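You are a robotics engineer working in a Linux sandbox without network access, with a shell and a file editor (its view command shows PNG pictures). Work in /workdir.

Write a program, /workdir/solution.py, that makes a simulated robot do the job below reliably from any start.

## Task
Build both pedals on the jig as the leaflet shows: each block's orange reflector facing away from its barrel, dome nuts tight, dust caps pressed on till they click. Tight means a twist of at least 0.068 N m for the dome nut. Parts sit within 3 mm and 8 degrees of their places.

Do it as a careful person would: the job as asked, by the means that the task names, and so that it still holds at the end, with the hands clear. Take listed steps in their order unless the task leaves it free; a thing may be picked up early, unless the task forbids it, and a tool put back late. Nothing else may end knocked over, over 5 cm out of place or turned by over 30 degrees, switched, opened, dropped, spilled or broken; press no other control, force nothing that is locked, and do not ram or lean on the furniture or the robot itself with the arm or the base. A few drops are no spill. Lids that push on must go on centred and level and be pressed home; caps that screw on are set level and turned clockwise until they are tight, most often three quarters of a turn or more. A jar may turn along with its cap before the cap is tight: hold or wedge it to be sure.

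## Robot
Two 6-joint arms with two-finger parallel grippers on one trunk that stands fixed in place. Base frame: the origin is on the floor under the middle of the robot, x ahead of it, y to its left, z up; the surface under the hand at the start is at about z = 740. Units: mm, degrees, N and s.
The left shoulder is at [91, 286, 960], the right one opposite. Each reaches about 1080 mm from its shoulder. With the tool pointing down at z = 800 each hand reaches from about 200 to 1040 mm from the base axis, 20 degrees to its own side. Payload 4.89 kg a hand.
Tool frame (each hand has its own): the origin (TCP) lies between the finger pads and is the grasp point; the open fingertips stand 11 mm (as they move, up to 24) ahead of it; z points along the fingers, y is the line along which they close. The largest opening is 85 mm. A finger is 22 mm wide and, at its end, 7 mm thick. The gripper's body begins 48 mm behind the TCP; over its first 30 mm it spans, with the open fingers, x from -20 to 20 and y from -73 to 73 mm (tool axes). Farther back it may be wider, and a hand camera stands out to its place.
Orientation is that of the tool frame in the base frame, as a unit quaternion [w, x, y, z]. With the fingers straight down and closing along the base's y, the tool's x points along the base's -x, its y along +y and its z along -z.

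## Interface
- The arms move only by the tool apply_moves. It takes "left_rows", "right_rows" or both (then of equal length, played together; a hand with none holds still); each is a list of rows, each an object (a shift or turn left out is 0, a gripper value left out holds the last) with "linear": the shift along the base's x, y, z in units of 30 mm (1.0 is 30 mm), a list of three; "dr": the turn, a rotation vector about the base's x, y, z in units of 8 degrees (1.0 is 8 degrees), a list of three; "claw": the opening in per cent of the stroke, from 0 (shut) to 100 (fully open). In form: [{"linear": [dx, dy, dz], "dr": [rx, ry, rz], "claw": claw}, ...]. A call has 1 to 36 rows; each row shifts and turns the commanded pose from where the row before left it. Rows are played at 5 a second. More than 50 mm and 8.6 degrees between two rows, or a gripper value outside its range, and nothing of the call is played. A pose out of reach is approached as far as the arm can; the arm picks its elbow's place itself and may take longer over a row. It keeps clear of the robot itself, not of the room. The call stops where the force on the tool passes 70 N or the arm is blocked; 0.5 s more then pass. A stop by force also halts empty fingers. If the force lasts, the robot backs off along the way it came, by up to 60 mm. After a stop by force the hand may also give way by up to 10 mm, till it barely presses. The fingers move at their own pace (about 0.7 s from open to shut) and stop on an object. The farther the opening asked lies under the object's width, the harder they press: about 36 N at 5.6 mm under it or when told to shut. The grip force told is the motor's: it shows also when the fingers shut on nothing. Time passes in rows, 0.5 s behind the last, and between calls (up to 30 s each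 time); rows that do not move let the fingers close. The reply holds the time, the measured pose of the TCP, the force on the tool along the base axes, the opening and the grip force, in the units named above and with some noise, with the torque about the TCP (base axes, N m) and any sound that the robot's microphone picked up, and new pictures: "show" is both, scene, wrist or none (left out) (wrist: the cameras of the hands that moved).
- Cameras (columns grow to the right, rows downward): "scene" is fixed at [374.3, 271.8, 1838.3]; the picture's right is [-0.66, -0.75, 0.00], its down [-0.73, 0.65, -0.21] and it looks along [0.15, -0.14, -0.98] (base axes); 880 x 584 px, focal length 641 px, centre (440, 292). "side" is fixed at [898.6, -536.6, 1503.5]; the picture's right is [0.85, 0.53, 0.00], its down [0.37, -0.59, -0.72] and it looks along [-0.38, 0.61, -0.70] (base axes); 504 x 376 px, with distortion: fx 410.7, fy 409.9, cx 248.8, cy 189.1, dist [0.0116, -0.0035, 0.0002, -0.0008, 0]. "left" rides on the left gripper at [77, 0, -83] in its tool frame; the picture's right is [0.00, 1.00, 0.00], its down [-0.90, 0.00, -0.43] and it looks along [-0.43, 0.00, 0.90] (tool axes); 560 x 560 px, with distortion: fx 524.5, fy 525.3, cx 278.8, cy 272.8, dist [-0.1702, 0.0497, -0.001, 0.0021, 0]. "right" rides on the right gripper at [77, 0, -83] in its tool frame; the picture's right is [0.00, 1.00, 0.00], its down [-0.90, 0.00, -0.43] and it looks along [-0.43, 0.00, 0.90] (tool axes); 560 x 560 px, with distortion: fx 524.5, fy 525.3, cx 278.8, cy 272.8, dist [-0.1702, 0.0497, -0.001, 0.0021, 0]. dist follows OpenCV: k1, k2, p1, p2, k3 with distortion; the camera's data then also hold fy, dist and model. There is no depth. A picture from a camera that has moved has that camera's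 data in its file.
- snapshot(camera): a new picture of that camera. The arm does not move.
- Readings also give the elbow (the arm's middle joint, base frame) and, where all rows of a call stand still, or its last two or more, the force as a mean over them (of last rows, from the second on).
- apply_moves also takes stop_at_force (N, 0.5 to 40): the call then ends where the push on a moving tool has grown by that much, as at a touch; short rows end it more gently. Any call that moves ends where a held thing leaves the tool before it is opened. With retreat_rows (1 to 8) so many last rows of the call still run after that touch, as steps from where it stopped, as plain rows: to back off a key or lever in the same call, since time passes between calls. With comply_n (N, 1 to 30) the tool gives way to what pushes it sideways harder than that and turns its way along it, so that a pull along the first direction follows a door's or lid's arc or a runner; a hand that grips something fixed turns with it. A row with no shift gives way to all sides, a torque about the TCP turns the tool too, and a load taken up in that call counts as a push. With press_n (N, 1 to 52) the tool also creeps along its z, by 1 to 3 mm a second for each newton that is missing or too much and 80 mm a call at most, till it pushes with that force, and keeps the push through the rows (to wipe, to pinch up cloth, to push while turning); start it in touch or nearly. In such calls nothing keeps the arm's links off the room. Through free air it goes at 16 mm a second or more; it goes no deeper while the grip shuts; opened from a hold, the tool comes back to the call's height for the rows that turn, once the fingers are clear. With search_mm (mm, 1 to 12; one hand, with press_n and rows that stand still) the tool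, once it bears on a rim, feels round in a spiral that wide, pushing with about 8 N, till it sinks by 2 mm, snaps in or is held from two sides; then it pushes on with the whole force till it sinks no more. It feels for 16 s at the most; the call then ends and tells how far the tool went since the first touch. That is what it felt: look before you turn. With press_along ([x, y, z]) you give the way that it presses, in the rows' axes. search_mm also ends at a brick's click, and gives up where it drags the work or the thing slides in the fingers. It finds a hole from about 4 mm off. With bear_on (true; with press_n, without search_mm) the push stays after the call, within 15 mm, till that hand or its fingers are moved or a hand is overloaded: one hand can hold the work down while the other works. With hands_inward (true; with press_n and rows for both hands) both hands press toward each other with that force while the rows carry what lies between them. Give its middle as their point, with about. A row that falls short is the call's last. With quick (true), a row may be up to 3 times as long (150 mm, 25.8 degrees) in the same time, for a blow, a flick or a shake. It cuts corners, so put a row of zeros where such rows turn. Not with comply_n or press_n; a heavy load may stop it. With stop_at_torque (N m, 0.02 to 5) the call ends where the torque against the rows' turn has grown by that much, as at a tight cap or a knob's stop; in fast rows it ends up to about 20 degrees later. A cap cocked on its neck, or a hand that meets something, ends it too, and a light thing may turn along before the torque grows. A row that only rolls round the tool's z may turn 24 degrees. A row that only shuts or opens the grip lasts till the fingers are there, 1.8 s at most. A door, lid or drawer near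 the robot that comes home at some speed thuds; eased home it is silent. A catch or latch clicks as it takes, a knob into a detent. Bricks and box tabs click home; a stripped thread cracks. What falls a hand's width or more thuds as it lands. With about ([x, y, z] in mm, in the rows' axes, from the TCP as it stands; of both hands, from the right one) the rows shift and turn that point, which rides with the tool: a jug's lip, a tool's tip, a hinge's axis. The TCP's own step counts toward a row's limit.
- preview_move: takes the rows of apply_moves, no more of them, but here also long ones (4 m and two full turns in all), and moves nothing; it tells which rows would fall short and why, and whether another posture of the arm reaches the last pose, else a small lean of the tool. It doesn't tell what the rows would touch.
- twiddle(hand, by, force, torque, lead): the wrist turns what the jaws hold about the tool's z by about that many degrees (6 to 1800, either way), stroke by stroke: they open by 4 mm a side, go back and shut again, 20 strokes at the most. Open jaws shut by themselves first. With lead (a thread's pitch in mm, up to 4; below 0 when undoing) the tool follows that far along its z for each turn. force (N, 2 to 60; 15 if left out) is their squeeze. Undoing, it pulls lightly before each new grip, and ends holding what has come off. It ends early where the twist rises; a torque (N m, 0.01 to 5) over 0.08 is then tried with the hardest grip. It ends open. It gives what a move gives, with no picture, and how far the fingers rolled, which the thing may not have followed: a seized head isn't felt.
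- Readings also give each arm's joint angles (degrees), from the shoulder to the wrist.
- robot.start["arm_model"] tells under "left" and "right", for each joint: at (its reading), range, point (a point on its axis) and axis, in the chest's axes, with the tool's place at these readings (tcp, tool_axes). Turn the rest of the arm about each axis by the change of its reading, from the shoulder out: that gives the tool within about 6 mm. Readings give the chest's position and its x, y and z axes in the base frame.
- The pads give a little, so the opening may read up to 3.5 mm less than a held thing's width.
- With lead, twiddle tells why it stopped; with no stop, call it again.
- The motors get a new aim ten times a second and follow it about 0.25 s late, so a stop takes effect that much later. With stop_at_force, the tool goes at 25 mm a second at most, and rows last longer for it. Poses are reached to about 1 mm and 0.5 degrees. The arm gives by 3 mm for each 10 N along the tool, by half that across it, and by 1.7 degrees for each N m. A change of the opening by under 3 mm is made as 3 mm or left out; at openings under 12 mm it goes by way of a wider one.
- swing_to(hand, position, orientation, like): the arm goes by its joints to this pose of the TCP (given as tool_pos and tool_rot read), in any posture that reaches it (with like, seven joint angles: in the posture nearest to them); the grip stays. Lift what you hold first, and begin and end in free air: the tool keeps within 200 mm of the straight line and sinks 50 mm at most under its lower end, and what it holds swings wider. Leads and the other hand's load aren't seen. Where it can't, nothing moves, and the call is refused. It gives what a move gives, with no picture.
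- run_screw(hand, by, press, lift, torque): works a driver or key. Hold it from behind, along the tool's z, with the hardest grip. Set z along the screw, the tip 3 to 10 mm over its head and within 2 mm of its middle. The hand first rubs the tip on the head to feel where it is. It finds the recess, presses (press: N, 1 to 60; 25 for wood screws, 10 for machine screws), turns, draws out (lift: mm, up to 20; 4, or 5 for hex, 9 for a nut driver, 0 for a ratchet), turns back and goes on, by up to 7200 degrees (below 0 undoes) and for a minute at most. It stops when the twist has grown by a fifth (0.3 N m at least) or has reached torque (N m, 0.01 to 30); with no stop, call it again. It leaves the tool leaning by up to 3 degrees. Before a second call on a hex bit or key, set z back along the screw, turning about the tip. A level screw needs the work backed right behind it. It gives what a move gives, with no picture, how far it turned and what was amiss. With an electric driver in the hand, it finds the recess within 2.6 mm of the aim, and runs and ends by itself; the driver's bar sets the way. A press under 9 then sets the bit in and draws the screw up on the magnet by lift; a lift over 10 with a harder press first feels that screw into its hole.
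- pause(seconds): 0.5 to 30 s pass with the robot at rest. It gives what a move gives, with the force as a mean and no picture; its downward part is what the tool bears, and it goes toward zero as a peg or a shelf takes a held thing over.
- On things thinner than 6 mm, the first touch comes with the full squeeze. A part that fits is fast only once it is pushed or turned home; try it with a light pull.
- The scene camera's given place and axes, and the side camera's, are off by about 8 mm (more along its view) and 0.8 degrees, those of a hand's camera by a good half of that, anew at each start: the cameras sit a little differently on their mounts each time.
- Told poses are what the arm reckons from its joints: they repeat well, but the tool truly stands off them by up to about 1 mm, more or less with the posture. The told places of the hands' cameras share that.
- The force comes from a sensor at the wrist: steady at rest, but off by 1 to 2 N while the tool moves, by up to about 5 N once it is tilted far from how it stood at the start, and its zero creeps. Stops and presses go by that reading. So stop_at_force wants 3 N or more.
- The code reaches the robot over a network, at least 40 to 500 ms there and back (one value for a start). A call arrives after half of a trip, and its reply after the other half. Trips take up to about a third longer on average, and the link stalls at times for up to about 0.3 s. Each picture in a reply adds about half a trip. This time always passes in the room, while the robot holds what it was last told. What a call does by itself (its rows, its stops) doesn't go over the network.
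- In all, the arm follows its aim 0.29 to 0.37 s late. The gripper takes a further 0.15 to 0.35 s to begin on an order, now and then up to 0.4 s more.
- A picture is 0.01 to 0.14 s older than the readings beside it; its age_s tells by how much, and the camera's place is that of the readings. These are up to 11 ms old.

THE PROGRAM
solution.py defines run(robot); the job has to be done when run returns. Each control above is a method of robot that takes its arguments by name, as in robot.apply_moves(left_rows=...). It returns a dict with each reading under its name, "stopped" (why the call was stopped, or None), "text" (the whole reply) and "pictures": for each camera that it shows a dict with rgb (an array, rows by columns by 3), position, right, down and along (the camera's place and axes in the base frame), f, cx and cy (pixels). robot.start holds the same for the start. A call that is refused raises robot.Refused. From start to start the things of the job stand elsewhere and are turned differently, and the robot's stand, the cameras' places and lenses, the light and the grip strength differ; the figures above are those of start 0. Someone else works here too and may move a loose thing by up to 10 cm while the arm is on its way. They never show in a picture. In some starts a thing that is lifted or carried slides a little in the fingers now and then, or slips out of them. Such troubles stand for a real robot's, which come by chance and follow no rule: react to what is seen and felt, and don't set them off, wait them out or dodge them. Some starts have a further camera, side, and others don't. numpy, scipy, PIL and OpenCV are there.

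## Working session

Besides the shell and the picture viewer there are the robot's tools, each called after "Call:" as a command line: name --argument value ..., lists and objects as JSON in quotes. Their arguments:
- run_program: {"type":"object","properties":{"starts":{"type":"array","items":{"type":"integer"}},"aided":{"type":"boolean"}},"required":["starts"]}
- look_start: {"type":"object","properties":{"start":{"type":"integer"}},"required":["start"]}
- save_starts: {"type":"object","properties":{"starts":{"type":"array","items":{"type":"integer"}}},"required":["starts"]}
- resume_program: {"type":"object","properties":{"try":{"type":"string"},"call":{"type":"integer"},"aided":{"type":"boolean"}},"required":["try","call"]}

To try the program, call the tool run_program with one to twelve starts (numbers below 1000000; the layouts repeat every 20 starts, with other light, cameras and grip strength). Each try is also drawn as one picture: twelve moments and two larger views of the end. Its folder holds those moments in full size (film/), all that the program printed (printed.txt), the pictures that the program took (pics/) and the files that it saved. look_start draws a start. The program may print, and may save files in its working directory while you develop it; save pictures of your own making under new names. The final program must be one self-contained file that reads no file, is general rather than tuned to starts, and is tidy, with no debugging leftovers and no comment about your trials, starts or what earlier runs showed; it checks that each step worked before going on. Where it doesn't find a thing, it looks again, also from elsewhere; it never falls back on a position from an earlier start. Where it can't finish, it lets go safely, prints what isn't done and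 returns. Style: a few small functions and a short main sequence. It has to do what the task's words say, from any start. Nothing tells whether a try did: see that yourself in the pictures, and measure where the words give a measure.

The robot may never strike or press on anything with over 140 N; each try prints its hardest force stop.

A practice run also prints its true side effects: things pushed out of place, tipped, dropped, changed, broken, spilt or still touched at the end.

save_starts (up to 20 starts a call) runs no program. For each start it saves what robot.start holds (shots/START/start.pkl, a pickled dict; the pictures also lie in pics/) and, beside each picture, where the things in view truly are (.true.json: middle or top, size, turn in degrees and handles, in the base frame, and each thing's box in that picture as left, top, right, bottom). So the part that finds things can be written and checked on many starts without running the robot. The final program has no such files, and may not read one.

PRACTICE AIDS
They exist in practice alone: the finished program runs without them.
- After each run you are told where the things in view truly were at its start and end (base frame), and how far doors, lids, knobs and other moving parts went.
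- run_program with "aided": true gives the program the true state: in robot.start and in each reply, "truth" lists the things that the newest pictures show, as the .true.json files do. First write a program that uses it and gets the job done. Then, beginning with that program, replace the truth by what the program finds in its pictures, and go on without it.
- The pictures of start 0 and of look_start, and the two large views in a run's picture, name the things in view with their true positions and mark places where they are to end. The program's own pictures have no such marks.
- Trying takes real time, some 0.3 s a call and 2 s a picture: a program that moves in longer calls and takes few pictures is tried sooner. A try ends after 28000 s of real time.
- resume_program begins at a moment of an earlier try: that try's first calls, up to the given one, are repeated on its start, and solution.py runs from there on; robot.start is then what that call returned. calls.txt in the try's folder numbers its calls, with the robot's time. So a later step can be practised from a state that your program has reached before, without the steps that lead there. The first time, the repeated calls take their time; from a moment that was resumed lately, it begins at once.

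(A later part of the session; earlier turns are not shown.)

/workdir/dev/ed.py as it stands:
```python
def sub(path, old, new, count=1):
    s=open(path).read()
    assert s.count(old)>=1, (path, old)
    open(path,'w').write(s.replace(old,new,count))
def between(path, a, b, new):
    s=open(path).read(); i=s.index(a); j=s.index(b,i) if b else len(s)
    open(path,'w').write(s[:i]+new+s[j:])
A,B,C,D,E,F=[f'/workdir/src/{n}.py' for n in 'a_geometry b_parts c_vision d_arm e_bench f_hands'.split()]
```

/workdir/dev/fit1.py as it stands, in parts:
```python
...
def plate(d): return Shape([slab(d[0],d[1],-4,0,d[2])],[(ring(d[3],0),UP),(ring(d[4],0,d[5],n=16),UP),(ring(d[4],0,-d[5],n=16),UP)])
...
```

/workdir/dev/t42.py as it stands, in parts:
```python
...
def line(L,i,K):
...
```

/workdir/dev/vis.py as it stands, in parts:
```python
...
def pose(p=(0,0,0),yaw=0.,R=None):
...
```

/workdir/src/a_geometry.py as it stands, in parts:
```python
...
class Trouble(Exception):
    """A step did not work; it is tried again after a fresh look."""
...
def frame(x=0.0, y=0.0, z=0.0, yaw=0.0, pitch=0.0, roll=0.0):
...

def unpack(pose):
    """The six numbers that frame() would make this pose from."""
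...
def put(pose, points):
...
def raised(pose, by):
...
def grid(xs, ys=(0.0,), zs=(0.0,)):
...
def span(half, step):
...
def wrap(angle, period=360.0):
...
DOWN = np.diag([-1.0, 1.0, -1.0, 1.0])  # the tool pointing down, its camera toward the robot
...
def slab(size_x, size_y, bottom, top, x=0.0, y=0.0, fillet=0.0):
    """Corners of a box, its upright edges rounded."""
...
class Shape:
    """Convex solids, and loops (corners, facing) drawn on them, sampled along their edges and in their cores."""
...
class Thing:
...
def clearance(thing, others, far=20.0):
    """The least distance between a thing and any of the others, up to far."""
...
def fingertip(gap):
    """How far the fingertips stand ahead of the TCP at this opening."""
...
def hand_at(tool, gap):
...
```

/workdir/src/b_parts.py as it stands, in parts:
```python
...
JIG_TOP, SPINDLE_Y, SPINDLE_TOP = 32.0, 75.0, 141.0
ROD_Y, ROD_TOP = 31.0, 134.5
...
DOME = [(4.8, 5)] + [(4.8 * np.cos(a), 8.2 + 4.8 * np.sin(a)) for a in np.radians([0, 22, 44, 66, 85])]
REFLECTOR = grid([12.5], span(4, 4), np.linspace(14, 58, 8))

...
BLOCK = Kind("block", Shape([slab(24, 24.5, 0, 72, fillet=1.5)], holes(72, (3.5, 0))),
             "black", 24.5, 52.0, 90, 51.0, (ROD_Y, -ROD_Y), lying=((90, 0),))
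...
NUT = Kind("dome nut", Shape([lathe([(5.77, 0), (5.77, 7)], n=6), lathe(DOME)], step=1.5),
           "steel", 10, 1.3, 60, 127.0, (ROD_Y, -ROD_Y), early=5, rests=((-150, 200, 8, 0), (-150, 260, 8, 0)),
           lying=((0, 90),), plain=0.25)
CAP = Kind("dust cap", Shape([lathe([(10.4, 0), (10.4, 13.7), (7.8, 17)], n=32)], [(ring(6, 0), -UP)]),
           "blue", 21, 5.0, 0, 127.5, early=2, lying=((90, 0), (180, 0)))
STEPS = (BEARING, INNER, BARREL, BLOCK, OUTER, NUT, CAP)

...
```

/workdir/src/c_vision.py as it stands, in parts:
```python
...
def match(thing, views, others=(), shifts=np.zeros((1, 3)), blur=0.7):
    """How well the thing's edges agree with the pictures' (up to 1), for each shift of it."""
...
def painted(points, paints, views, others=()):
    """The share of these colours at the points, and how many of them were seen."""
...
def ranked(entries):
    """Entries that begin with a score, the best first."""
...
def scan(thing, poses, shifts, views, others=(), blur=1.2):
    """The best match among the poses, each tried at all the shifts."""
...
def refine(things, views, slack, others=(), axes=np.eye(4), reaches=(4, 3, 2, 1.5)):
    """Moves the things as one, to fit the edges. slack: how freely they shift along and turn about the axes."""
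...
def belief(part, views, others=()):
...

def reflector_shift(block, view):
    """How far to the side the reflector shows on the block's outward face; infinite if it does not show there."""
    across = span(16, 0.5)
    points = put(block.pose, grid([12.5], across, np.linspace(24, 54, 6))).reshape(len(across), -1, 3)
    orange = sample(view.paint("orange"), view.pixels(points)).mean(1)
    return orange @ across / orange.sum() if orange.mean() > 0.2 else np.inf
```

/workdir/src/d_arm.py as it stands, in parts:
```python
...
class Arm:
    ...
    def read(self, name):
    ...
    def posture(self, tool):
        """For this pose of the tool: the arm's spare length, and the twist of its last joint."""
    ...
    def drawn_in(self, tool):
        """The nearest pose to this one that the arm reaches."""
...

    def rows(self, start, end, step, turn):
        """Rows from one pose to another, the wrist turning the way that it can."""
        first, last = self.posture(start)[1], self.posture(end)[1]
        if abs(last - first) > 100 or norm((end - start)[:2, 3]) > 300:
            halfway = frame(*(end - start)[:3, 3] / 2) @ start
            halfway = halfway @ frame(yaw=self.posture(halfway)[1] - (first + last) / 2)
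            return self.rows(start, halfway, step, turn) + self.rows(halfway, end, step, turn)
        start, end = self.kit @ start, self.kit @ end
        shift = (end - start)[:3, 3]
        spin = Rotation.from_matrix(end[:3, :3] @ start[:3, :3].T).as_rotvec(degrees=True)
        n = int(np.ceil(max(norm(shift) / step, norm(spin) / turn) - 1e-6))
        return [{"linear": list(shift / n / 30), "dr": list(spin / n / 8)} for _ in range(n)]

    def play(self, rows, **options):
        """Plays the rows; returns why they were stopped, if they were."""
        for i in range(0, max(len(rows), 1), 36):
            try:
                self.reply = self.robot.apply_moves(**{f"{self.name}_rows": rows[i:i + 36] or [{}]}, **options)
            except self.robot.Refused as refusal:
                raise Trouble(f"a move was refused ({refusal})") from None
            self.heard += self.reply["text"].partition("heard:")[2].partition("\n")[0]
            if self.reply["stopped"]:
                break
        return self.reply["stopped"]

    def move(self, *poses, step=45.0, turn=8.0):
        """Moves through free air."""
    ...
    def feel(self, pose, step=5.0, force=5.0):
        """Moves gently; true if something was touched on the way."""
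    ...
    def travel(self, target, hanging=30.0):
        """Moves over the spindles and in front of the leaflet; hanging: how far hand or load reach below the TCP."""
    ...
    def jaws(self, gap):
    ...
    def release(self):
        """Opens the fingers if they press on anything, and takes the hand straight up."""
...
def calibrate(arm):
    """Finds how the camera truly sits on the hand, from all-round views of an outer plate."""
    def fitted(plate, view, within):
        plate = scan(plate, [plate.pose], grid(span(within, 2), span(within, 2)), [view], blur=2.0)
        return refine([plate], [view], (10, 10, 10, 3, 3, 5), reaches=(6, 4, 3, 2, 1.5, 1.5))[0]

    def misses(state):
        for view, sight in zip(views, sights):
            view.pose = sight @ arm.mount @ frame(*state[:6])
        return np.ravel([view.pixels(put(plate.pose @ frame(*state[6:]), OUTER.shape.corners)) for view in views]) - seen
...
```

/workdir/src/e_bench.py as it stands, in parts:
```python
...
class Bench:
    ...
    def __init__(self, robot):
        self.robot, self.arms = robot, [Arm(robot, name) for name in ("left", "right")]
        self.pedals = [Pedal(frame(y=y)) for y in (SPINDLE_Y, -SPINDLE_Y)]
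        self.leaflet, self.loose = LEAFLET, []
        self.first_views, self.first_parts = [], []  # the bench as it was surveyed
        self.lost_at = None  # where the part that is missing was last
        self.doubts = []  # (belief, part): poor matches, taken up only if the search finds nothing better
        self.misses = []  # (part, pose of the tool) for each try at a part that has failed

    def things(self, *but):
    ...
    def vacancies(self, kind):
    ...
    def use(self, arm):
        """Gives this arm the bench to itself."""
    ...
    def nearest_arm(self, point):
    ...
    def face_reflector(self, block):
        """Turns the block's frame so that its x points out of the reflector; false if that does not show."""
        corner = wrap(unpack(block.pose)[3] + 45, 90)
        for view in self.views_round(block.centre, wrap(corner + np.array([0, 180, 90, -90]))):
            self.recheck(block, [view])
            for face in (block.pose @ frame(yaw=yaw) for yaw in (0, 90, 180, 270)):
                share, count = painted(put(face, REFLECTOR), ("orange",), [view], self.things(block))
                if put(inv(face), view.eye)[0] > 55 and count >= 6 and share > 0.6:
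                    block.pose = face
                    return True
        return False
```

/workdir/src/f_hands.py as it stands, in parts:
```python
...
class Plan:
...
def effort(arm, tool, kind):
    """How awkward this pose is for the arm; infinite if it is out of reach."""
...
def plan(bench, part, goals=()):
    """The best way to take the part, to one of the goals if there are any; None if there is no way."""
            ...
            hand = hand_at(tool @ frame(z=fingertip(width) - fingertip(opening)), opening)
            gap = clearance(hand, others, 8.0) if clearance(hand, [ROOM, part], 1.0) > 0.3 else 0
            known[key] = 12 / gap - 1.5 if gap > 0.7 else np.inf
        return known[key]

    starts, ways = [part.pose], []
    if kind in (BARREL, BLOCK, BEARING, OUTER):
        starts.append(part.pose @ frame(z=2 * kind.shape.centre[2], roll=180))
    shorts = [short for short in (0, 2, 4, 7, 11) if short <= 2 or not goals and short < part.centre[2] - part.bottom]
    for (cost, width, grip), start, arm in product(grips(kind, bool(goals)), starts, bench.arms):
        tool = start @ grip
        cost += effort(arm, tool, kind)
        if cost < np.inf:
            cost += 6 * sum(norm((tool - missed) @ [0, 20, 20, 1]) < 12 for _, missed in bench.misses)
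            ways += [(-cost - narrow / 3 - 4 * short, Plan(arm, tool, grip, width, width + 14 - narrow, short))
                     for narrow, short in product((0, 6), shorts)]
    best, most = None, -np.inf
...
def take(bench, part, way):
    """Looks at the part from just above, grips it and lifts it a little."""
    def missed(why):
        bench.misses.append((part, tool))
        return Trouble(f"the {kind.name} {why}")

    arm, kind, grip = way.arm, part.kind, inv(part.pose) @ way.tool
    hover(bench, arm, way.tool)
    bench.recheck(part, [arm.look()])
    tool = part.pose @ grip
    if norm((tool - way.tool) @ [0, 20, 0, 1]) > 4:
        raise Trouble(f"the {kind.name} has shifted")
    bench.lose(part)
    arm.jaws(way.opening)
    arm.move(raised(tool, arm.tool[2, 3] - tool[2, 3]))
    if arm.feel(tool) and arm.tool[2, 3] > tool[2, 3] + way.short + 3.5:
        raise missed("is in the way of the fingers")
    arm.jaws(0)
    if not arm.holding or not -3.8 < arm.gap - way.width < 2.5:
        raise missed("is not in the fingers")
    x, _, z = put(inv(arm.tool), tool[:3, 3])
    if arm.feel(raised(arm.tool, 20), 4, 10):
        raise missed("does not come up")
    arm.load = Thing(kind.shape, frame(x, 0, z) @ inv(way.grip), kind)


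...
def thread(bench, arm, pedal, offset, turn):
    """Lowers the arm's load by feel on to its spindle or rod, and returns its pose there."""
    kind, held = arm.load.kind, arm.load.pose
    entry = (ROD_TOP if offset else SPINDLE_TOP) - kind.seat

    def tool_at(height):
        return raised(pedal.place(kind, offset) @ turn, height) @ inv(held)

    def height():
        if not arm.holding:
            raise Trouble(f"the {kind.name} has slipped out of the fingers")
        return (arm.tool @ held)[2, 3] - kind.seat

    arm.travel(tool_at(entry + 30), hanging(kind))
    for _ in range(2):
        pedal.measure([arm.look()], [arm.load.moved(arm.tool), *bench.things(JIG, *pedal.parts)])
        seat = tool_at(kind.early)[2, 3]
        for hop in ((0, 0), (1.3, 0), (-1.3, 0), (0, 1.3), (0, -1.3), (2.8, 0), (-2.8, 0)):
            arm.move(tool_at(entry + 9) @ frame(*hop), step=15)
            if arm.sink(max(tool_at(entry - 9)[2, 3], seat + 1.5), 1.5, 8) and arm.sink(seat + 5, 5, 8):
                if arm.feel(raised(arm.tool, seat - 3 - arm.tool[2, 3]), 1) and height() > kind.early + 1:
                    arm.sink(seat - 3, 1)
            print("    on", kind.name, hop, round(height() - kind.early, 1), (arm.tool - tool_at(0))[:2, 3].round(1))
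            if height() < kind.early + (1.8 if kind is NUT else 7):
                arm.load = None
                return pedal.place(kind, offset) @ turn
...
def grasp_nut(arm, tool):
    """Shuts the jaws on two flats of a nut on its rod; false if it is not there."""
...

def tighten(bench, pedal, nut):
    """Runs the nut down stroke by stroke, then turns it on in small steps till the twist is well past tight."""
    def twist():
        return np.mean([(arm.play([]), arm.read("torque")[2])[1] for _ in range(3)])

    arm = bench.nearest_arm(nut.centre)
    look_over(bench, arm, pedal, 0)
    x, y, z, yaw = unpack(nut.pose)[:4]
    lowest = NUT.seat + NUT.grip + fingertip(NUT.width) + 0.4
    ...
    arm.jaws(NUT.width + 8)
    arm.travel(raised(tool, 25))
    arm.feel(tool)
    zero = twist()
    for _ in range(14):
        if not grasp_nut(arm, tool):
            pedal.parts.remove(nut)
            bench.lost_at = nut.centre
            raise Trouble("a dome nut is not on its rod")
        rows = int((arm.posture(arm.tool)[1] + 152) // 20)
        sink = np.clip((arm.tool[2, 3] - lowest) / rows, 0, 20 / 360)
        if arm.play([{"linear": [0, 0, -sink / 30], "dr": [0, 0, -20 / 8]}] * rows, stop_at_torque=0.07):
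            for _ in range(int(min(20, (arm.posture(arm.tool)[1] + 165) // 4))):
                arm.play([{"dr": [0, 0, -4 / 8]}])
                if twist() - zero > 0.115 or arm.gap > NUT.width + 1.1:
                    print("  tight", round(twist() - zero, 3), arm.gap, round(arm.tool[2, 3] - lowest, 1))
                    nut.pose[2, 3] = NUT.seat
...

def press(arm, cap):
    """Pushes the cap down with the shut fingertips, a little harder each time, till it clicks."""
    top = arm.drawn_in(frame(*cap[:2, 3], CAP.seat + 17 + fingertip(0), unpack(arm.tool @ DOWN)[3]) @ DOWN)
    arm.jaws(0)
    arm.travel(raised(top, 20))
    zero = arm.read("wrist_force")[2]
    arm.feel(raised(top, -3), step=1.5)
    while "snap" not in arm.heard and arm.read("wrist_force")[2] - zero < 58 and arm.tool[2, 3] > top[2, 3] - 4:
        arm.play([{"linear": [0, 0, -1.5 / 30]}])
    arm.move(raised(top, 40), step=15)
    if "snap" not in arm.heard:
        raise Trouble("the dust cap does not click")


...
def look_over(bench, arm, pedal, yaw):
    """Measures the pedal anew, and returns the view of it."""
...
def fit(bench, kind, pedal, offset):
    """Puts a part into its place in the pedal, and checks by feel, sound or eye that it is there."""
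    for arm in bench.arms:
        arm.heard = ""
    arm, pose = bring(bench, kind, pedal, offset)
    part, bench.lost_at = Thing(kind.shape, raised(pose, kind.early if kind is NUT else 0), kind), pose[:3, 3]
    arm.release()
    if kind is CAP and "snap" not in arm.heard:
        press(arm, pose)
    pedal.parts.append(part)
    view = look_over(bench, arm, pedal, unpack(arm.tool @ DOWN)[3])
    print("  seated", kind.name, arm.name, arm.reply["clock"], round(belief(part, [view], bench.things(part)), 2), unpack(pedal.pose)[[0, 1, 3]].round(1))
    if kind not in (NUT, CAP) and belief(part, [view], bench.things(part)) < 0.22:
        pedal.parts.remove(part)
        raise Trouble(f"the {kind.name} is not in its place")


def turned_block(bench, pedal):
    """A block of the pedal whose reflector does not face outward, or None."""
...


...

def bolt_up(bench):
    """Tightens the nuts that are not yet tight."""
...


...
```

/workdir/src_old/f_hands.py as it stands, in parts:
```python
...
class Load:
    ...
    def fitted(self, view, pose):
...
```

```bash
cd /workdir && sq(){ sed 's/  */ /g; s/outer plate/OP/; s/dome nut/N/; s/\. / /g; s/\.\]/]/g; s/stopped in row.*left the tool.*/SLIP/' | cut -c1-64; }; ctx(){ n=$(grep -n "$2" runs/016_start$1/log.txt | head -1 | cut -d: -f1); echo "== $1"; sed -n "$((n-$3)),$((n+$4))p" runs/016_start$1/log.txt | sq; }; ctx 109 "does not go on" 16 8; ctx 110 "not in its place" 4 8; ctx 110 "not in the fingers" 2 6;  ctx 119 "not on its rod" 14 10; echo == 102; tail -32 runs/016_start102/log.txt | head -21 | sq
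```

```text
== 109
 seated N left 858.1 0.47 [ 0.3 75.4 1.6]
 recheck N 0.43 [-0 0.3 -0 ]
 on N (0, 0) 2.2 [-0.1 -0.7]
 on N (1.3, 0) 2.3 [-0.9 0.6]
 on N (-1.3, 0) 3.6 [ 1.6 -1.1]
 on N (0, 1.3) 3.3 [1.4 0.4]
 on N (0, -1.3) 1.9 [-1.1 -1.4]
 on N (2.8, 0) 3.5 [-1.5 2.2]
 on N (-2.8, 0) 3.5 [ 1.4 -3.2]
 on N (0, 0) 2.2 [ 0.5 -0.4]
 on N (1.3, 0) 2.3 [-0.5 0.5]
 on N (-1.3, 0) 2.0 [ 0.5 -1.3]
 on N (0, 1.3) 2.4 [1.1 0.1]
 on N (0, -1.3) 2.6 [-1 -0.4]
 on N (2.8, 0) 2.6 [-1.3 1.1]
 on N (-2.8, 0) 3.7 [ 1.7 -2.8]
Trying again: the N does not go on.
 clock 992.0
 seen N [-144 -1] 0.4 [-144 -1 6] 0
 recheck N 0.42 [-0.1 0.5 0 ]
 on N (0, 0) 0.3 [-0.1 -0.2]
 seated N left 1083.4 0.38 [ 0.4 75.6 -1.9]
 recheck N 0.43 [-1.7 -0.1 -0 ]
 on N (0, 0) 1.3 [0.5 0.7]
 seated N right 1122.5 0.22 [ 0.2 -75.2 0.1]
== 110
 recheck block 0.77 [ 0.1 -0.4 0 ]
 recheck block 0.58 [-0.1 0.1 -0 ]
 on block (0, 0) -0.4 [ 0.2 -0.5]
 seated block right 520.1 0.21 [-0.3 75.9 -0.8]
Trying again: the block is not in its place.
 clock 520.1
 seen block [-0 43] 0.76 [-0 43 87] 0
 recheck block 0.72 [-0.2 -0.1 0.1]
 seated block left 585.6 0.37 [-0.2 75 -0.6]
 recheck block 0.8 [-0.1 -0.1 -0 ]
 recheck block 0.8 [ 0 0.2 -0.1]
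 recheck block 0.62 [ 0.1 -0.4 0 ]
 on block (0, 0) -0.9 [0 0.2]
== 110
 seated dust cap left 1928.4 0.78 [-0.4 74.9 -5.7]
 recheck dust cap 0.88 [-0.4 -0 -0.1]
Trying again: the dust cap is not in the fingers.
 clock 1950.0
 seen dust cap [ -33 -368] 0.82 [ -33 -368 8] 0
 recheck dust cap 0.88 [-0.3 0 -0.1]
 on dust cap (0, 0) -1.0 [-0.2 -0.4]
 seated dust cap right 2031.9 0.71 [ -1 -75 -6.9]
 reflector -0.1
== 119
 on N (1.3, 0) 2.1 [-0.6 0.1]
 on N (-1.3, 0) 1.9 [ 0.5 -1.4]
 on N (0, 1.3) 1.9 [1.4 0.5]
 on N (0, -1.3) 1.9 [-1.5 -1.6]
 on N (2.8, 0) 2.0 [-1.5 1.9]
 on N (-2.8, 0) 0.9 [ 0.9 -3.5]
 seated N left 1940.3 -0.07 [ -0.6 -74.9 -2.8]
 reflector 0.6
 reflector -0.3
 reflector -0.5
 reflector -0.2
 tight 0.087 11.5 -0.6
 tight 0.07 11.5 -0.5
 tight 0.07 11.1 0.2
Trying again: a N is not on its rod.
 clock 2717.7
 seen N [ -3 -189] 0.51 [ -3 -189 5] 90
 aside N [ -9 -191 5 110 -0 90]
 recheck N 0.55 [ 0.2 -0.4 -0 ]
 seen N [-145 1] 0.53 [-145 1 5] 90
 aside N [-138 1 5 -90 -0 90]
 recheck N 0.79 [ 0.3 -0.1 0 ]
Trying again: SLIP
 clock 2894.7
 seen N [-149 41] 0.5 [-149 41 5] 90
== 102
 reflector -1.5
 reflector 1.1
 recheck N 0.41 [-0.1 0.4 -0 ]
 on N (0, 0) 0.7 [-0.1 0.5]
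 seated N left 3625.1 0.42 [-0.1 75.3 -2.6]
 recheck N 0.35 [-0.7 1.6 -0 ]
 on N (0, 0) 0.8 [-0.4 -0.6]
 seated N left 3660.9 0.51 [ 0 75.3 -3.4]
 recheck N 0.33 [-0.9 -1.2 0 ]
 on N (0, 0) 0.4 [0.1 0.6]
 seated N right 3701.6 0.4 [ -0.2 -75.1 2.9]
 recheck N 0.37 [ 0.3 0 -0 ]
 on N (0, 0) 0.6 [ 0.6 -0.2]
 seated N right 3737.8 0.3 [ -0.4 -74.9 3.2]
 reflector 0.5
 reflector -0.4
 reflector -1.4
 reflector -0.3
 tight 0.067 11.5 -1.1
 tight 0.05 11.5 -0.7
 tight 0.117 10.4 -0.5
```

```bash
cd /workdir/dev && python - <<'E'
from ed import *
sub(B,"REFLECTOR = grid([12.5], span(4, 4), np.linspace(14, 58, 8))","""REFLECTOR = Shape([slab(1, 16, 10, 62, 12.5)], step=1.5)  # in the frame of its block
REFLECTOR_FACE = grid([12.5], span(4, 4), np.linspace(14, 58, 8))""")
sub(E,"painted(put(face, REFLECTOR),","painted(put(face, REFLECTOR_FACE),")
between(C,"def reflector_shift(",None,'''def reflector_turn(block, view, others):
    """How far the block is turned from its pose, by the edges of its reflector; None if that does not show."""
    poses = [block.pose @ frame(yaw=yaw) for yaw in span(66, 3)]
    poses = [pose for pose in poses if painted(put(pose, REFLECTOR_FACE), ("orange",), [view], others)[0] > 0.4]
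    if not poses:
        return None
    reflector = scan(Thing(REFLECTOR, block.pose), poses, grid(span(1, 1), span(1, 1)), [view], others)
    reflector, = refine([reflector], [view], (1.5, 1.5, 1.5, 0, 0, 30), others, reaches=(3, 2, 1.5, 1.5, 1.5))
    return unpack(inv(block.pose) @ reflector.pose)[3] if match(reflector, [view], others) > 0.6 else None
''')
between(D,"    def rows(self, start","    def play(",'''    def rows(self, start, end, step, turn):
        """Rows from one pose to another, within reach and with the wrist turning the way that it can."""
        (spare_start, twist_start), (spare_end, twist_end) = self.posture(start), self.posture(end)
        shift, spin = (end - start)[:3, 3], Rotation.from_matrix(end[:3, :3] @ start[:3, :3].T).as_rotvec(degrees=True)
        halfway = frame(*shift / 2) @ start
        if abs(twist_end - twist_start) > 100 or norm(shift[:2]) > 300:
            halfway = halfway @ frame(yaw=self.posture(halfway)[1] - (twist_start + twist_end) / 2)
        else:
            halfway[:3, :3] = Rotation.from_rotvec(spin / 2, degrees=True).as_matrix() @ start[:3, :3]
            if self.posture(halfway)[0] > min(spare_start, spare_end, 10) - 4:
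                n = int(np.ceil(max(norm(shift) / step, norm(spin) / turn) - 1e-6))
                axes = self.kit[:3, :3]
                return [{"linear": list(axes @ shift / n / 30), "dr": list(axes @ spin / n / 8)} for _ in range(n)]
        halfway = self.drawn_in(halfway)
        return self.rows(start, halfway, step, turn) + self.rows(halfway, end, step, turn)

''')
sub(F,"shorts = [short for short in (0, 2, 4, 7, 11) if short <= 2 or","shorts = [short for short in (0, 1.5, 3, 4.5, 7, 11) if short <= 3 or")
sub(F,'''    arm.load = Thing(kind.shape, frame(x, 0, z) @ inv(way.grip), kind)
''','''    arm.load, bench.misses = Thing(kind.shape, frame(x, 0, z) @ inv(way.grip), kind), []
''')
sub(E,"for each try at a part that has failed","for each failed try since a part was last taken")
sub(F,'''    entry = (ROD_TOP if offset else SPINDLE_TOP) - kind.seat
''','''    entry = (ROD_TOP if offset else SPINDLE_TOP) - kind.seat
    hops = [(0, 0), (1.3, 0), (-1.3, 0), (0, 1.3), (0, -1.3)] + [(2.8, 0), (-2.8, 0)] * (kind is not NUT)
''')
sub(F,"for hop in ((0, 0), (1.3, 0), (-1.3, 0), (0, 1.3), (0, -1.3), (2.8, 0), (-2.8, 0)):","for hop in hops:")
between(F,"def tighten(","def press(",'''def twist(arm, readings):
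    """The torque on the hand about the vertical, as the mean of several readings."""
    torques = []
    for _ in range(readings):
        arm.play([])
        torques.append(arm.read("torque")[2])
    return np.mean(torques)


def nip_up(arm, zero):
    """Turns on in small steps; true once the twist is nearly twice what is asked, or prises the jaws apart."""
    twists = [0.0] * 4
    for _ in range(int(min(20, (arm.posture(arm.tool)[1] + 165) // 4))):
        arm.play([{"dr": [0, 0, -4 / 8]}])
        twists.append(twist(arm, 3) - zero)
        if np.mean(twists[-4:]) > 1.85 * TIGHT or arm.gap > NUT.width + 1.1:
            print("  tight", np.convolve(twists, np.ones(4) / 4).max().round(3), arm.gap)
            return True
    return False


def tighten(bench, pedal, nut):
    """Runs the nut down stroke by stroke, and nips it up when the twist rises."""
    arm = bench.nearest_arm(nut.centre)
    look_over(bench, arm, pedal, 0)
    x, y, z, yaw = unpack(nut.pose)[:4]
    lowest = NUT.seat + NUT.grip + fingertip(NUT.width) + 0.4
    tool = frame(x, y, lowest + z - NUT.seat, wrap(yaw, 60)) @ DOWN
    arm.jaws(NUT.width + 8)
    arm.travel(raised(tool, 25))
    arm.feel(tool)
    zero = twist(arm, 8)
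    for _ in range(14):
        if not grasp_nut(arm, tool):
            pedal.parts.remove(nut)
            bench.lost_at = nut.centre
            raise Trouble("a dome nut is not on its rod")
        rows = int((arm.posture(arm.tool)[1] + 152) // 20)
        sink = np.clip((arm.tool[2, 3] - lowest) / rows, 0, 20 / 360)
        if arm.play([{"linear": [0, 0, -sink / 30], "dr": [0, 0, -20 / 8]}] * rows, stop_at_torque=TIGHT) and nip_up(arm, zero):
            nut.pose[2, 3] = NUT.seat
            return arm.release()
        back = 60 * int((152 - arm.posture(arm.tool)[1]) // 60)
        tool = frame(x, y, max(arm.tool[2, 3] - 0.3, lowest), unpack(arm.tool @ DOWN)[3] + back) @ DOWN
        nut.pose[2, 3] = NUT.seat + max(tool[2, 3] - lowest, 0.1)
        arm.jaws(NUT.width + 8)
        arm.play([{"dr": [0, 0, 20 / 8]}] * (back // 20))
    raise Trouble("a dome nut does not get tight")


def squeeze(bench, block):
    """Closes the jaws on one end of a pedal from above, which swings the pedal into line."""
    way = plan(bench, block, [block.pose])
    if way:
        arm = bench.use(way.arm)
        arm.jaws(way.opening)
        arm.travel(raised(way.tool, 55))
        if not arm.feel(way.tool):
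            arm.jaws(0)
        arm.release()


def turn_back(bench, block, turn):
    """Undoes a block's turn on its rod, holding it slantwise from below the end of the outer plate."""
    def tools(grip):
        return [block.pose @ frame(yaw=yaw) @ grip for yaw in np.linspace(turn, 0, int(abs(turn) / 10) + 2)]

    def room(grip):
        start, *_, end = tools(grip)
        hands = hand_at(start, BLOCK.width), hand_at(end, BLOCK.width), hand_at(start @ frame(z=-4), opening)
        return min(clearance(hand, others, 5) for hand in hands)

    def ease(arm, grip):
        return -max(effort(arm, tool @ frame(z=-back), BLOCK) for tool, back in product(tools(grip), (0, 55)))

    others, opening = bench.things(block), BLOCK.width + 14
    ways = [(5 * room(grip) - x, frame(x, 0, z, 0, lean) @ frame(yaw=yaw) @ DOWN @ frame(z=-fingertip(BLOCK.width)))
            for x, z, lean, yaw in () for grip in ()]
''')
s=open(F).read(); i=s.index("    ways = [(5 * room(grip) - x,"); j=s.index("def press(") if "def press(" in s else None
open(F,'w').write(s[:i]+'''    slants = [frame(x, 0, z, 0, lean) @ frame(yaw=yaw) @ DOWN @ frame(z=-fingertip(BLOCK.width))
              for x, z, lean, yaw in product((2, 6, 10), (22, 30, 38, 46), (24, 32, 40), (0, 180))]
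    rooms = [(room(grip), grip) for grip in slants]
    ways = ranked((5 * gap - grip[0, 3] + ease(arm, grip), arm, grip) for (gap, grip), arm in product(rooms, bench.arms) if gap > 1.5)
    if not ways or ways[0][0] == -np.inf:
        raise Trouble("a block that has turned cannot be got at")
    _, arm, grip = ways[0]
    start, *rest = tools(grip)
    bench.use(arm).jaws(opening)
    arm.travel(start @ frame(z=-55))
    if not arm.feel(start):
        arm.jaws(0)
        arm.move(*rest, turn=3)
        arm.jaws(arm.gap + 8.5)
    arm.move(arm.tool @ frame(z=-55), step=15)
    arm.release()


'''+s[j:])
sub(B,"STEPS = (","TIGHT = 0.068  # the least twist of a tight nut, in N m\nSTEPS = (")
sub(F,'''    if kind not in (NUT, CAP) and belief(part, [view], bench.things(part)) < 0.22:''','''    if belief(part, [view], bench.things(part)) < (0.05 if kind is NUT else 0.2):''')
between(F,"def turned_block(","def bolt_up(",'''def block_turn(bench, pedal, block):
    """How far a fitted block is turned from its place; infinite if its reflector does not show from outside."""
    for side in (0, 40, -40):
        view = look_over(bench, bench.nearest_arm(block.centre), pedal, unpack(block.pose)[3] + 180 + side)
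        turn = reflector_turn(block, view, bench.things(block))
        print("  reflector", turn and round(turn, 1), round(unpack(pedal.pose)[3], 1))
        if turn is not None:
            return turn
    return np.inf


def carry_out(bench, step):
    """Fills the empty places up to this step of the leaflet; a block that faces the wrong way is fitted again."""
    for kind in STEPS[:STEPS.index(step) + 1]:
        for pedal, offset in bench.vacancies(kind):
            fit(bench, kind, pedal, offset)
    for pedal in bench.pedals if step is BLOCK else ():
        for block in pedal.fitted(BLOCK):
            if abs(block_turn(bench, pedal, block)) > 12:
                pedal.parts.remove(block)
                bench.lost_at = block.centre
                raise Trouble("a block has turned on its rod")


def true_up(bench, pedal, block):
    """Turns a block, if need be, till it is in line with the jig."""
    for _ in range(4):
        turn = block_turn(bench, pedal, block)
        if np.isinf(turn):
            break
        if abs(turn + unpack(pedal.pose)[3]) < 4.5:
            return
        turn_back(bench, block, turn)
    raise Trouble("a block does not face outward")


def square(bench, pedal):
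    """Lines the pedal and its blocks up with the jig."""
    pedal.shift(frame(*pedal.pose[:3, 3]) @ inv(pedal.pose))
    for block in pedal.fitted(BLOCK):
        squeeze(bench, block)
    for block in pedal.fitted(BLOCK):
        true_up(bench, pedal, block)
    if abs(unpack(pedal.pose)[3]) > 4:
        raise Trouble("a pedal is not in line with the jig")


''')
E
grep -n "def press" ../src/f_hands.py; sed -n '/^def turn_back/,/^def press/p' ../src/f_hands.py | head -60
```

```text
340:def press(arm, cap):
def turn_back(bench, block, turn):
    """Undoes a block's turn on its rod, holding it slantwise from below the end of the outer plate."""
    def tools(grip):
        return [block.pose @ frame(yaw=yaw) @ grip for yaw in np.linspace(turn, 0, int(abs(turn) / 10) + 2)]

    def room(grip):
        start, *_, end = tools(grip)
        hands = hand_at(start, BLOCK.width), hand_at(end, BLOCK.width), hand_at(start @ frame(z=-4), opening)
        return min(clearance(hand, others, 5) for hand in hands)

    def ease(arm, grip):
        return -max(effort(arm, tool @ frame(z=-back), BLOCK) for tool, back in product(tools(grip), (0, 55)))

    others, opening = bench.things(block), BLOCK.width + 14
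    slants = [frame(x, 0, z, 0, lean) @ frame(yaw=yaw) @ DOWN @ frame(z=-fingertip(BLOCK.width))
              for x, z, lean, yaw in product((2, 6, 10), (22, 30, 38, 46), (24, 32, 40), (0, 180))]
    rooms = [(room(grip), grip) for grip in slants]
    ways = ranked((5 * gap - grip[0, 3] + ease(arm, grip), arm, grip) for (gap, grip), arm in product(rooms, bench.arms) if gap > 1.5)
    if not ways or ways[0][0] == -np.inf:
        raise Trouble("a block that has turned cannot be got at")
    _, arm, grip = ways[0]
    start, *rest = tools(grip)
    bench.use(arm).jaws(opening)
    arm.travel(start @ frame(z=-55))
    if not arm.feel(start):
        arm.jaws(0)
        arm.move(*rest, turn=3)
        arm.jaws(arm.gap + 8.5)
    arm.move(arm.tool @ frame(z=-55), step=15)
    arm.release()


def press(arm, cap):
```

```bash
cd /workdir; wc -l src/*.py; cat src/a_geometry.py src/b_parts.py
```

```text
  209 src/a_geometry.py
   86 src/b_parts.py
  293 src/c_vision.py
  191 src/d_arm.py
  235 src/e_bench.py
  496 src/f_hands.py
 1510 total
"""Builds two pedals on the jig, step by step as the leaflet shows.

Every part is found by matching the edges of its model to the hand cameras' pictures. It is looked at
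once more before it is gripped, lowered on to its spindle or rod by feel, and checked by eye or ear.
A part that lies awkwardly, or has been dropped or moved, is searched for and stood up first.

Lengths are in mm and angles in degrees. A pose is a 4 x 4 matrix, unless said otherwise in the kit's
frame: on the board under the middle of the jig, x toward the leaflet, y along the jig, z up.
"""
from contextlib import suppress
from dataclasses import dataclass, field, replace
from functools import lru_cache
from itertools import islice, product

import cv2
import numpy as np
from numpy.linalg import inv, norm
from scipy.optimize import least_squares
from scipy.spatial import ConvexHull
from scipy.spatial.transform import Rotation


class Trouble(Exception):
    """A step did not work; it is tried again after a fresh look."""


# ---------------------------------------------------------------- poses

def frame(x=0.0, y=0.0, z=0.0, yaw=0.0, pitch=0.0, roll=0.0):
    pose = np.eye(4)
    pose[:3, 3] = x, y, z
    if yaw or pitch or roll:
        pose[:3, :3] = Rotation.from_euler("ZYX", [yaw, pitch, roll], degrees=True).as_matrix()
    return pose


def unpack(pose):
    """The six numbers that frame() would make this pose from."""
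    r = pose[:3, :3]
    angles = np.arctan2([r[1, 0], -r[2, 0], r[2, 1]], [r[0, 0], np.hypot(r[0, 0], r[1, 0]), r[2, 2]])
    return np.r_[pose[:3, 3], np.degrees(angles)]


def put(pose, points):
    return np.asarray(points) @ pose[:3, :3].T + pose[:3, 3]


def raised(pose, by):
    return frame(z=by) @ pose


def grid(xs, ys=(0.0,), zs=(0.0,)):
    return np.array(list(product(xs, ys, zs)), float)


def span(half, step):
    return np.arange(-half, half + step / 2, step)


def wrap(angle, period=360.0):
    return (angle + period / 2) % period - period / 2


DOWN = np.diag([-1.0, 1.0, -1.0, 1.0])  # the tool pointing down, its camera toward the robot
UP = np.array([0.0, 0.0, 1.0])


# ---------------------------------------------------------------- models

def ring(radius, z, x=0.0, y=0.0, n=24):
    a = np.arange(n) * 2 * np.pi / n
    return np.c_[x + radius * np.cos(a), y + radius * np.sin(a), np.full(n, float(z))]


def lathe(profile, x=0.0, y=0.0, n=24):
    """Corners of a round solid with this profile of (radius, height)."""
    return np.vstack([ring(radius, z, x, y, n) for radius, z in profile])


def slab(size_x, size_y, bottom, top, x=0.0, y=0.0, fillet=0.0):
    """Corners of a box, its upright edges rounded."""
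    cores = grid([x - size_x / 2 + fillet, x + size_x / 2 - fillet],
                 [y - size_y / 2 + fillet, y + size_y / 2 - fillet], [bottom, top])
    return np.vstack([core + ring(fillet, 0, n=16 if fillet else 1) for core in cores])


def sampled(edges, step):
    """Rows of point, stroke, the faces on both sides and sharpness, along edges (end, end, face, face, sharp)."""
    rows = []
    for a, b, *faces, sharp in edges:
        n = int(np.ceil(norm(b - a) / step))
        rows += [np.r_[a + (b - a) * (i + 0.5) / n, (b - a) / n, *faces, sharp] for i in range(n)]
    return np.array(rows)


def hull_edges(hull):
    normals = hull.equations[:, :3]
    for i, k in product(range(len(normals)), range(3)):
        j, ends = hull.neighbors[i, k], hull.points[hull.simplices[i, [k - 1, k - 2]]]
        if i < j and normals[i] @ normals[j] < 0.9999:
            yield *ends, normals[i], normals[j], normals[i] @ normals[j] < 0.55


class Shape:
    """Convex solids, and loops (corners, facing) drawn on them, sampled along their edges and in their cores."""

    def __init__(self, solids, loops=(), step=3.0):
        hulls = [ConvexHull(corners) for corners in solids]
        rows = [sampled(hull_edges(hull), step) for hull in hulls]
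        self.corners = np.vstack(solids)
        self.centre = (self.corners.min(0) + self.corners.max(0)) / 2
        self.solids = [(np.unique(hull.equations.round(5), axis=0), hull.min_bound, hull.max_bound) for hull in hulls]
        self.core = np.vstack([0.7 * row[::3, :3] + 0.15 * (low + high) for row, (_, low, high) in zip(rows, self.solids)])
        rows += [sampled(((a, b, facing, facing, True) for a, b in zip(corners, np.roll(corners, 1, 0))), step)
                 for corners, facing in loops]
        self.points, self.strokes, self.face_a, self.face_b, sharp = np.hsplit(np.vstack(rows), [3, 6, 9, 12])
        self.sharp = sharp[:, 0] > 0

    def hides(self, eye, points):
        """Which of the points this shape hides from the eye."""
        hidden = np.zeros(len(points), bool)
        low, high = np.minimum(points.min(0), eye), np.maximum(points.max(0), eye)
        for planes, solid_low, solid_high in self.solids:
            if (solid_low < high).all() and (solid_high > low).all() and (planes[:, :3] @ eye > -planes[:, 3]).any():
                a, b = (p @ planes[:, :3].T + planes[:, 3] + 0.2 for p in (points, eye))
                t = a / np.where(a == b, 1e-9, a - b)
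                hidden |= np.where(a > b, t, 0).max(1).clip(0) < np.where(a <= b, t, 1).min(1).clip(None, 1)
        return hidden

    def outline(self, eye):
        """Indices of the edge points that show as edges from the eye."""
        a, b = (((eye - self.points) * face).sum(1) > 0 for face in (self.face_a, self.face_b))
        shown = np.flatnonzero((a ^ b) | (a & b & self.sharp))
        return shown[~self.hides(eye, self.points[shown])]

    def distance(self, points, far):
        """How near the points come to the shape (below 0: inside), up to far."""
        for planes, low, high in self.solids:
            near = points[((points > low - far) & (points < high + far)).all(1)]
            if len(near):
                far = min(far, (near @ planes[:, :3].T + planes[:, 3]).max(1).min())
        return far


@dataclass(eq=False)
class Thing:
    shape: Shape
    pose: np.ndarray
    kind: "Kind" = None

    @property
    def centre(self):
        return put(self.pose, self.shape.centre)

    @property
    def bottom(self):
        return put(self.pose, self.shape.corners)[:, 2].min()

    @property
    def upright(self):
        return self.pose[2, 2] > np.cos(np.radians(5))

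    def moved(self, motion):
        return replace(self, pose=motion @ self.pose)

    def turned(self, yaw=0.0, pitch=0.0, roll=0.0):
        """The thing turned about its middle."""
        return self.moved(frame(*self.centre, yaw, pitch, roll) @ frame(*-self.centre))

    def grounded(self):
        """The thing on the plane z = 0, with its middle over the origin."""
        return self.moved(frame(*-self.centre[:2], -self.bottom))

    def overlaps(self, others):
        return any(other.shape.distance(put(inv(other.pose) @ self.pose, self.shape.core), 0) < 0 for other in others)


def clearance(thing, others, far=20.0):
    """The least distance between a thing and any of the others, up to far."""
    for other in others:
        relative = inv(other.pose) @ thing.pose
        corners = put(relative, thing.shape.corners)
        if ((corners.min(0) < other.shape.corners.max(0) + far).all()
                and (corners.max(0) > other.shape.corners.min(0) - far).all()):
            far = other.shape.distance(np.vstack([corners, put(relative, thing.shape.points)]), far)
            far = thing.shape.distance(put(inv(relative), other.shape.points), far)
    return far


def fingertip(gap):
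    """How far the fingertips stand ahead of the TCP at this opening."""
    return np.sqrt(57.15 ** 2 - (gap / 2 - 6) ** 2) - 33.15


@lru_cache(None)
def gripper(gap):
    """The hand and wrist in the tool frame, at this opening."""
    tip, half = fingertip(gap), gap / 2
    solids = [slab(40, 84, -104, -48), lathe([(39, -190), (39, -103)], n=8), lathe([(62, -300), (62, -190)], n=8),
              slab(26, 34, -120, -83, -46), slab(34, 32, -118, -85, 84)]
    for side in (-1, 1):
        pad = slab(22, 7, tip - 38, tip, 0, half + 3.5)
        links = np.vstack([slab(30, 30, tip - 50, tip - 38, 0, half + 17), slab(38, 64, -90, -70, 0, 42)])
        solids += [s * [1, side, 1] for s in (pad, slab(15, 6, tip - 38, tip - 6, 0, half + 10), links)]
    return Shape(solids, step=6)


def hand_at(tool, gap):
    return Thing(gripper(round(gap)), tool)


# ---------------------------------------------------------------- the kit

TABLE_HEIGHT, BOARD_THICKNESS = 740.0, 14.0
BOARD_SIZE, BOARD_MIDDLE, BOARD_RIM = np.array([338.0, 822.0]), np.array([-37.0, 0.0]), 6.0
JIG_TOP, SPINDLE_Y, SPINDLE_TOP = 32.0, 75.0, 141.0
ROD_Y, ROD_TOP = 31.0, 134.5
SPINDLE = [(5.5, 36), (5.5, SPINDLE_TOP - 4), (2.8, SPINDLE_TOP)]
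JIG = Thing(Shape([slab(60.4, 250, 27, JIG_TOP)]
                  + [lathe(p, 0, y) for y in (-SPINDLE_Y, SPINDLE_Y) for p in (SPINDLE, [(9, 30), (9, 39.5)])]
                  + [slab(7, 10.5, 30, 52.5, x, y) for x in (-17.7, 17.7) for y in (-102.8, 102.8)], step=4), frame())
PLINTH = Thing(Shape([slab(89.5, 259, 0, 29)], step=6), frame())
RESTS = Thing(Shape([solid * [1, side, 1] for side in (-1, 1) for solid in (
    *(slab(50, 8, 0, 8, x, y) for x, y in ((-80, 208), (-80, 242), (80, 205), (80, 255))),
    *(slab(9.5, 39, 0, 8, x, 78) for x in (-51.3, 51.3)), slab(39, 7, 0, 8, 0, 137),
    *(lathe([(r, 0), (r, h)], x, y, 8) for r, h, x, y in (
        (9, 7, -125, 70), (4.5, 16, -125, 70), (4.5, 8, -150, 200), (4.5, 8, -150, 260),
        (2.5, 15, 0, 200), (2.5, 15, 0, 265), (5, 22, 80, 340))))], step=4), frame())
ROOM = Thing(Shape([slab(*BOARD_SIZE, -40, 0, *BOARD_MIDDLE), slab(3000, 3000, -60, -BOARD_THICKNESS),
                    slab(40, 3000, -60, 900, 380)], step=200), frame())  # the board, the table and the wall
LEAFLET = Thing(Shape([np.vstack([slab(150, 421, -15, -14, 220), slab(4, 421, 243, 244, 290)])], step=8), frame())
OPEN = np.array([-145.0, 0.0, 0.0])  # a spot of the board where there is room
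SUPPORTS = ((JIG_TOP, (0, 0), (60, 250)), (28.0, (0, 0), (90, 260)),  # height, middle and size of jig, plinth, board and table
            (0.0, BOARD_MIDDLE, BOARD_SIZE), (-BOARD_THICKNESS, (0, 0), (700, 1300)))


def support(x, y, margin=0.0):
    """The height at which a thing would lie at this spot."""
    return next((level for level, middle, size in SUPPORTS
                 if (abs(np.subtract((x, y), middle)) < np.divide(size, 2) + margin).all()), -BOARD_THICKNESS)


@dataclass(eq=False)
class Kind:
    """A kind of part. Its frame lies in the middle of its underside; the jaws close along its y."""
    name: str
    shape: Shape
    paint: str  # its colour, see View.paint
    width: float  # between the jaws
    grip: float  # height of the fingertips on it
    period: float  # the turn after which it is gripped the same; 0 for a round part
    seat: float  # height of its underside in the finished pedal
    offsets: tuple = (0,)  # its places along the pedal, from the spindle; those off the middle are on a rod
    early: float = 0.0  # how far above its seat the hand lets go of it
    rests: tuple = ()  # where it waits on the left half of the board, as (x, y, z, yaw)
    lying: tuple = ()  # its other stable attitudes, as (pitch, roll)
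    plain: float = 0.42  # the least match at which it counts as seen


ROD = [(3, 2), (3, 86), (1.6, 87.5)]
BARREL_END = [(11, 0), (11, 11), (8, 21)]
DOME = [(4.8, 5)] + [(4.8 * np.cos(a), 8.2 + 4.8 * np.sin(a)) for a in np.radians([0, 22, 44, 66, 85])]
REFLECTOR = Shape([slab(1, 16, 10, 62, 12.5)], step=1.5)  # in the frame of its block
REFLECTOR_FACE = grid([12.5], span(4, 4), np.linspace(14, 58, 8))


def holes(height, *circles):
    """The rims of upright holes (radius, x) through a part."""
    return [(ring(radius, z, x), UP if z else -UP) for z in (0, height) for radius, x in circles]


BEARING = Kind("bearing", Shape([lathe([(11.8, 0), (11.8, 7)], n=32)], holes(7, (5.9, 0))),
               "brass", 24, 0.0, 0, 39.5, early=38, rests=((-125, 70, 7, 0),))
INNER = Kind("inner plate", Shape([slab(26, 88, 0, 4, fillet=7)] + [lathe(ROD, 0, y, 12) for y in (-ROD_Y, ROD_Y)],
                                  holes(4, (6.1, 0))),
             "steel", 68, 71.0, 180, 47.0, rests=((80, 230, 8, 0),), lying=((97, 0),))
BARREL = Kind("barrel", Shape([lathe(BARREL_END), lathe([(9, 5), (9, 67)]), lathe([(r, 72 - z) for r, z in BARREL_END])],
                              holes(72, (6, 0))),
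              "steel", 22, 55.0, 0, 51.0, lying=((90, 0),))
BLOCK = Kind("block", Shape([slab(24, 24.5, 0, 72, fillet=1.5)], holes(72, (3.5, 0))),
             "black", 24.5, 52.0, 90, 51.0, (ROD_Y, -ROD_Y), lying=((90, 0),))
OUTER = Kind("outer plate", Shape([slab(88, 26, 0, 4, fillet=7)], holes(4, (6.1, 0), (3.5, ROD_Y), (3.5, -ROD_Y))),
             "steel", 26, -1.5, 180, 123.0, rests=((-80, 225, 8, 90),))
NUT = Kind("dome nut", Shape([lathe([(5.77, 0), (5.77, 7)], n=6), lathe(DOME)], step=1.5),
           "steel", 10, 1.3, 60, 127.0, (ROD_Y, -ROD_Y), early=5, rests=((-150, 200, 8, 0), (-150, 260, 8, 0)),
           lying=((0, 90),), plain=0.25)
CAP = Kind("dust cap", Shape([lathe([(10.4, 0), (10.4, 13.7), (7.8, 17)], n=32)], [(ring(6, 0), -UP)]),
           "blue", 21, 5.0, 0, 127.5, early=2, lying=((90, 0), (180, 0)))
TIGHT = 0.068  # the least twist of a tight nut, in N m
STEPS = (BEARING, INNER, BARREL, BLOCK, OUTER, NUT, CAP)


def on_rests(kind):
    """Parts of this kind, one on each of its rests."""
    return [Thing(kind.shape, frame(x, side * y, z, yaw), kind) for (x, y, z, yaw), side in product(kind.rests, (1, -1))]
```

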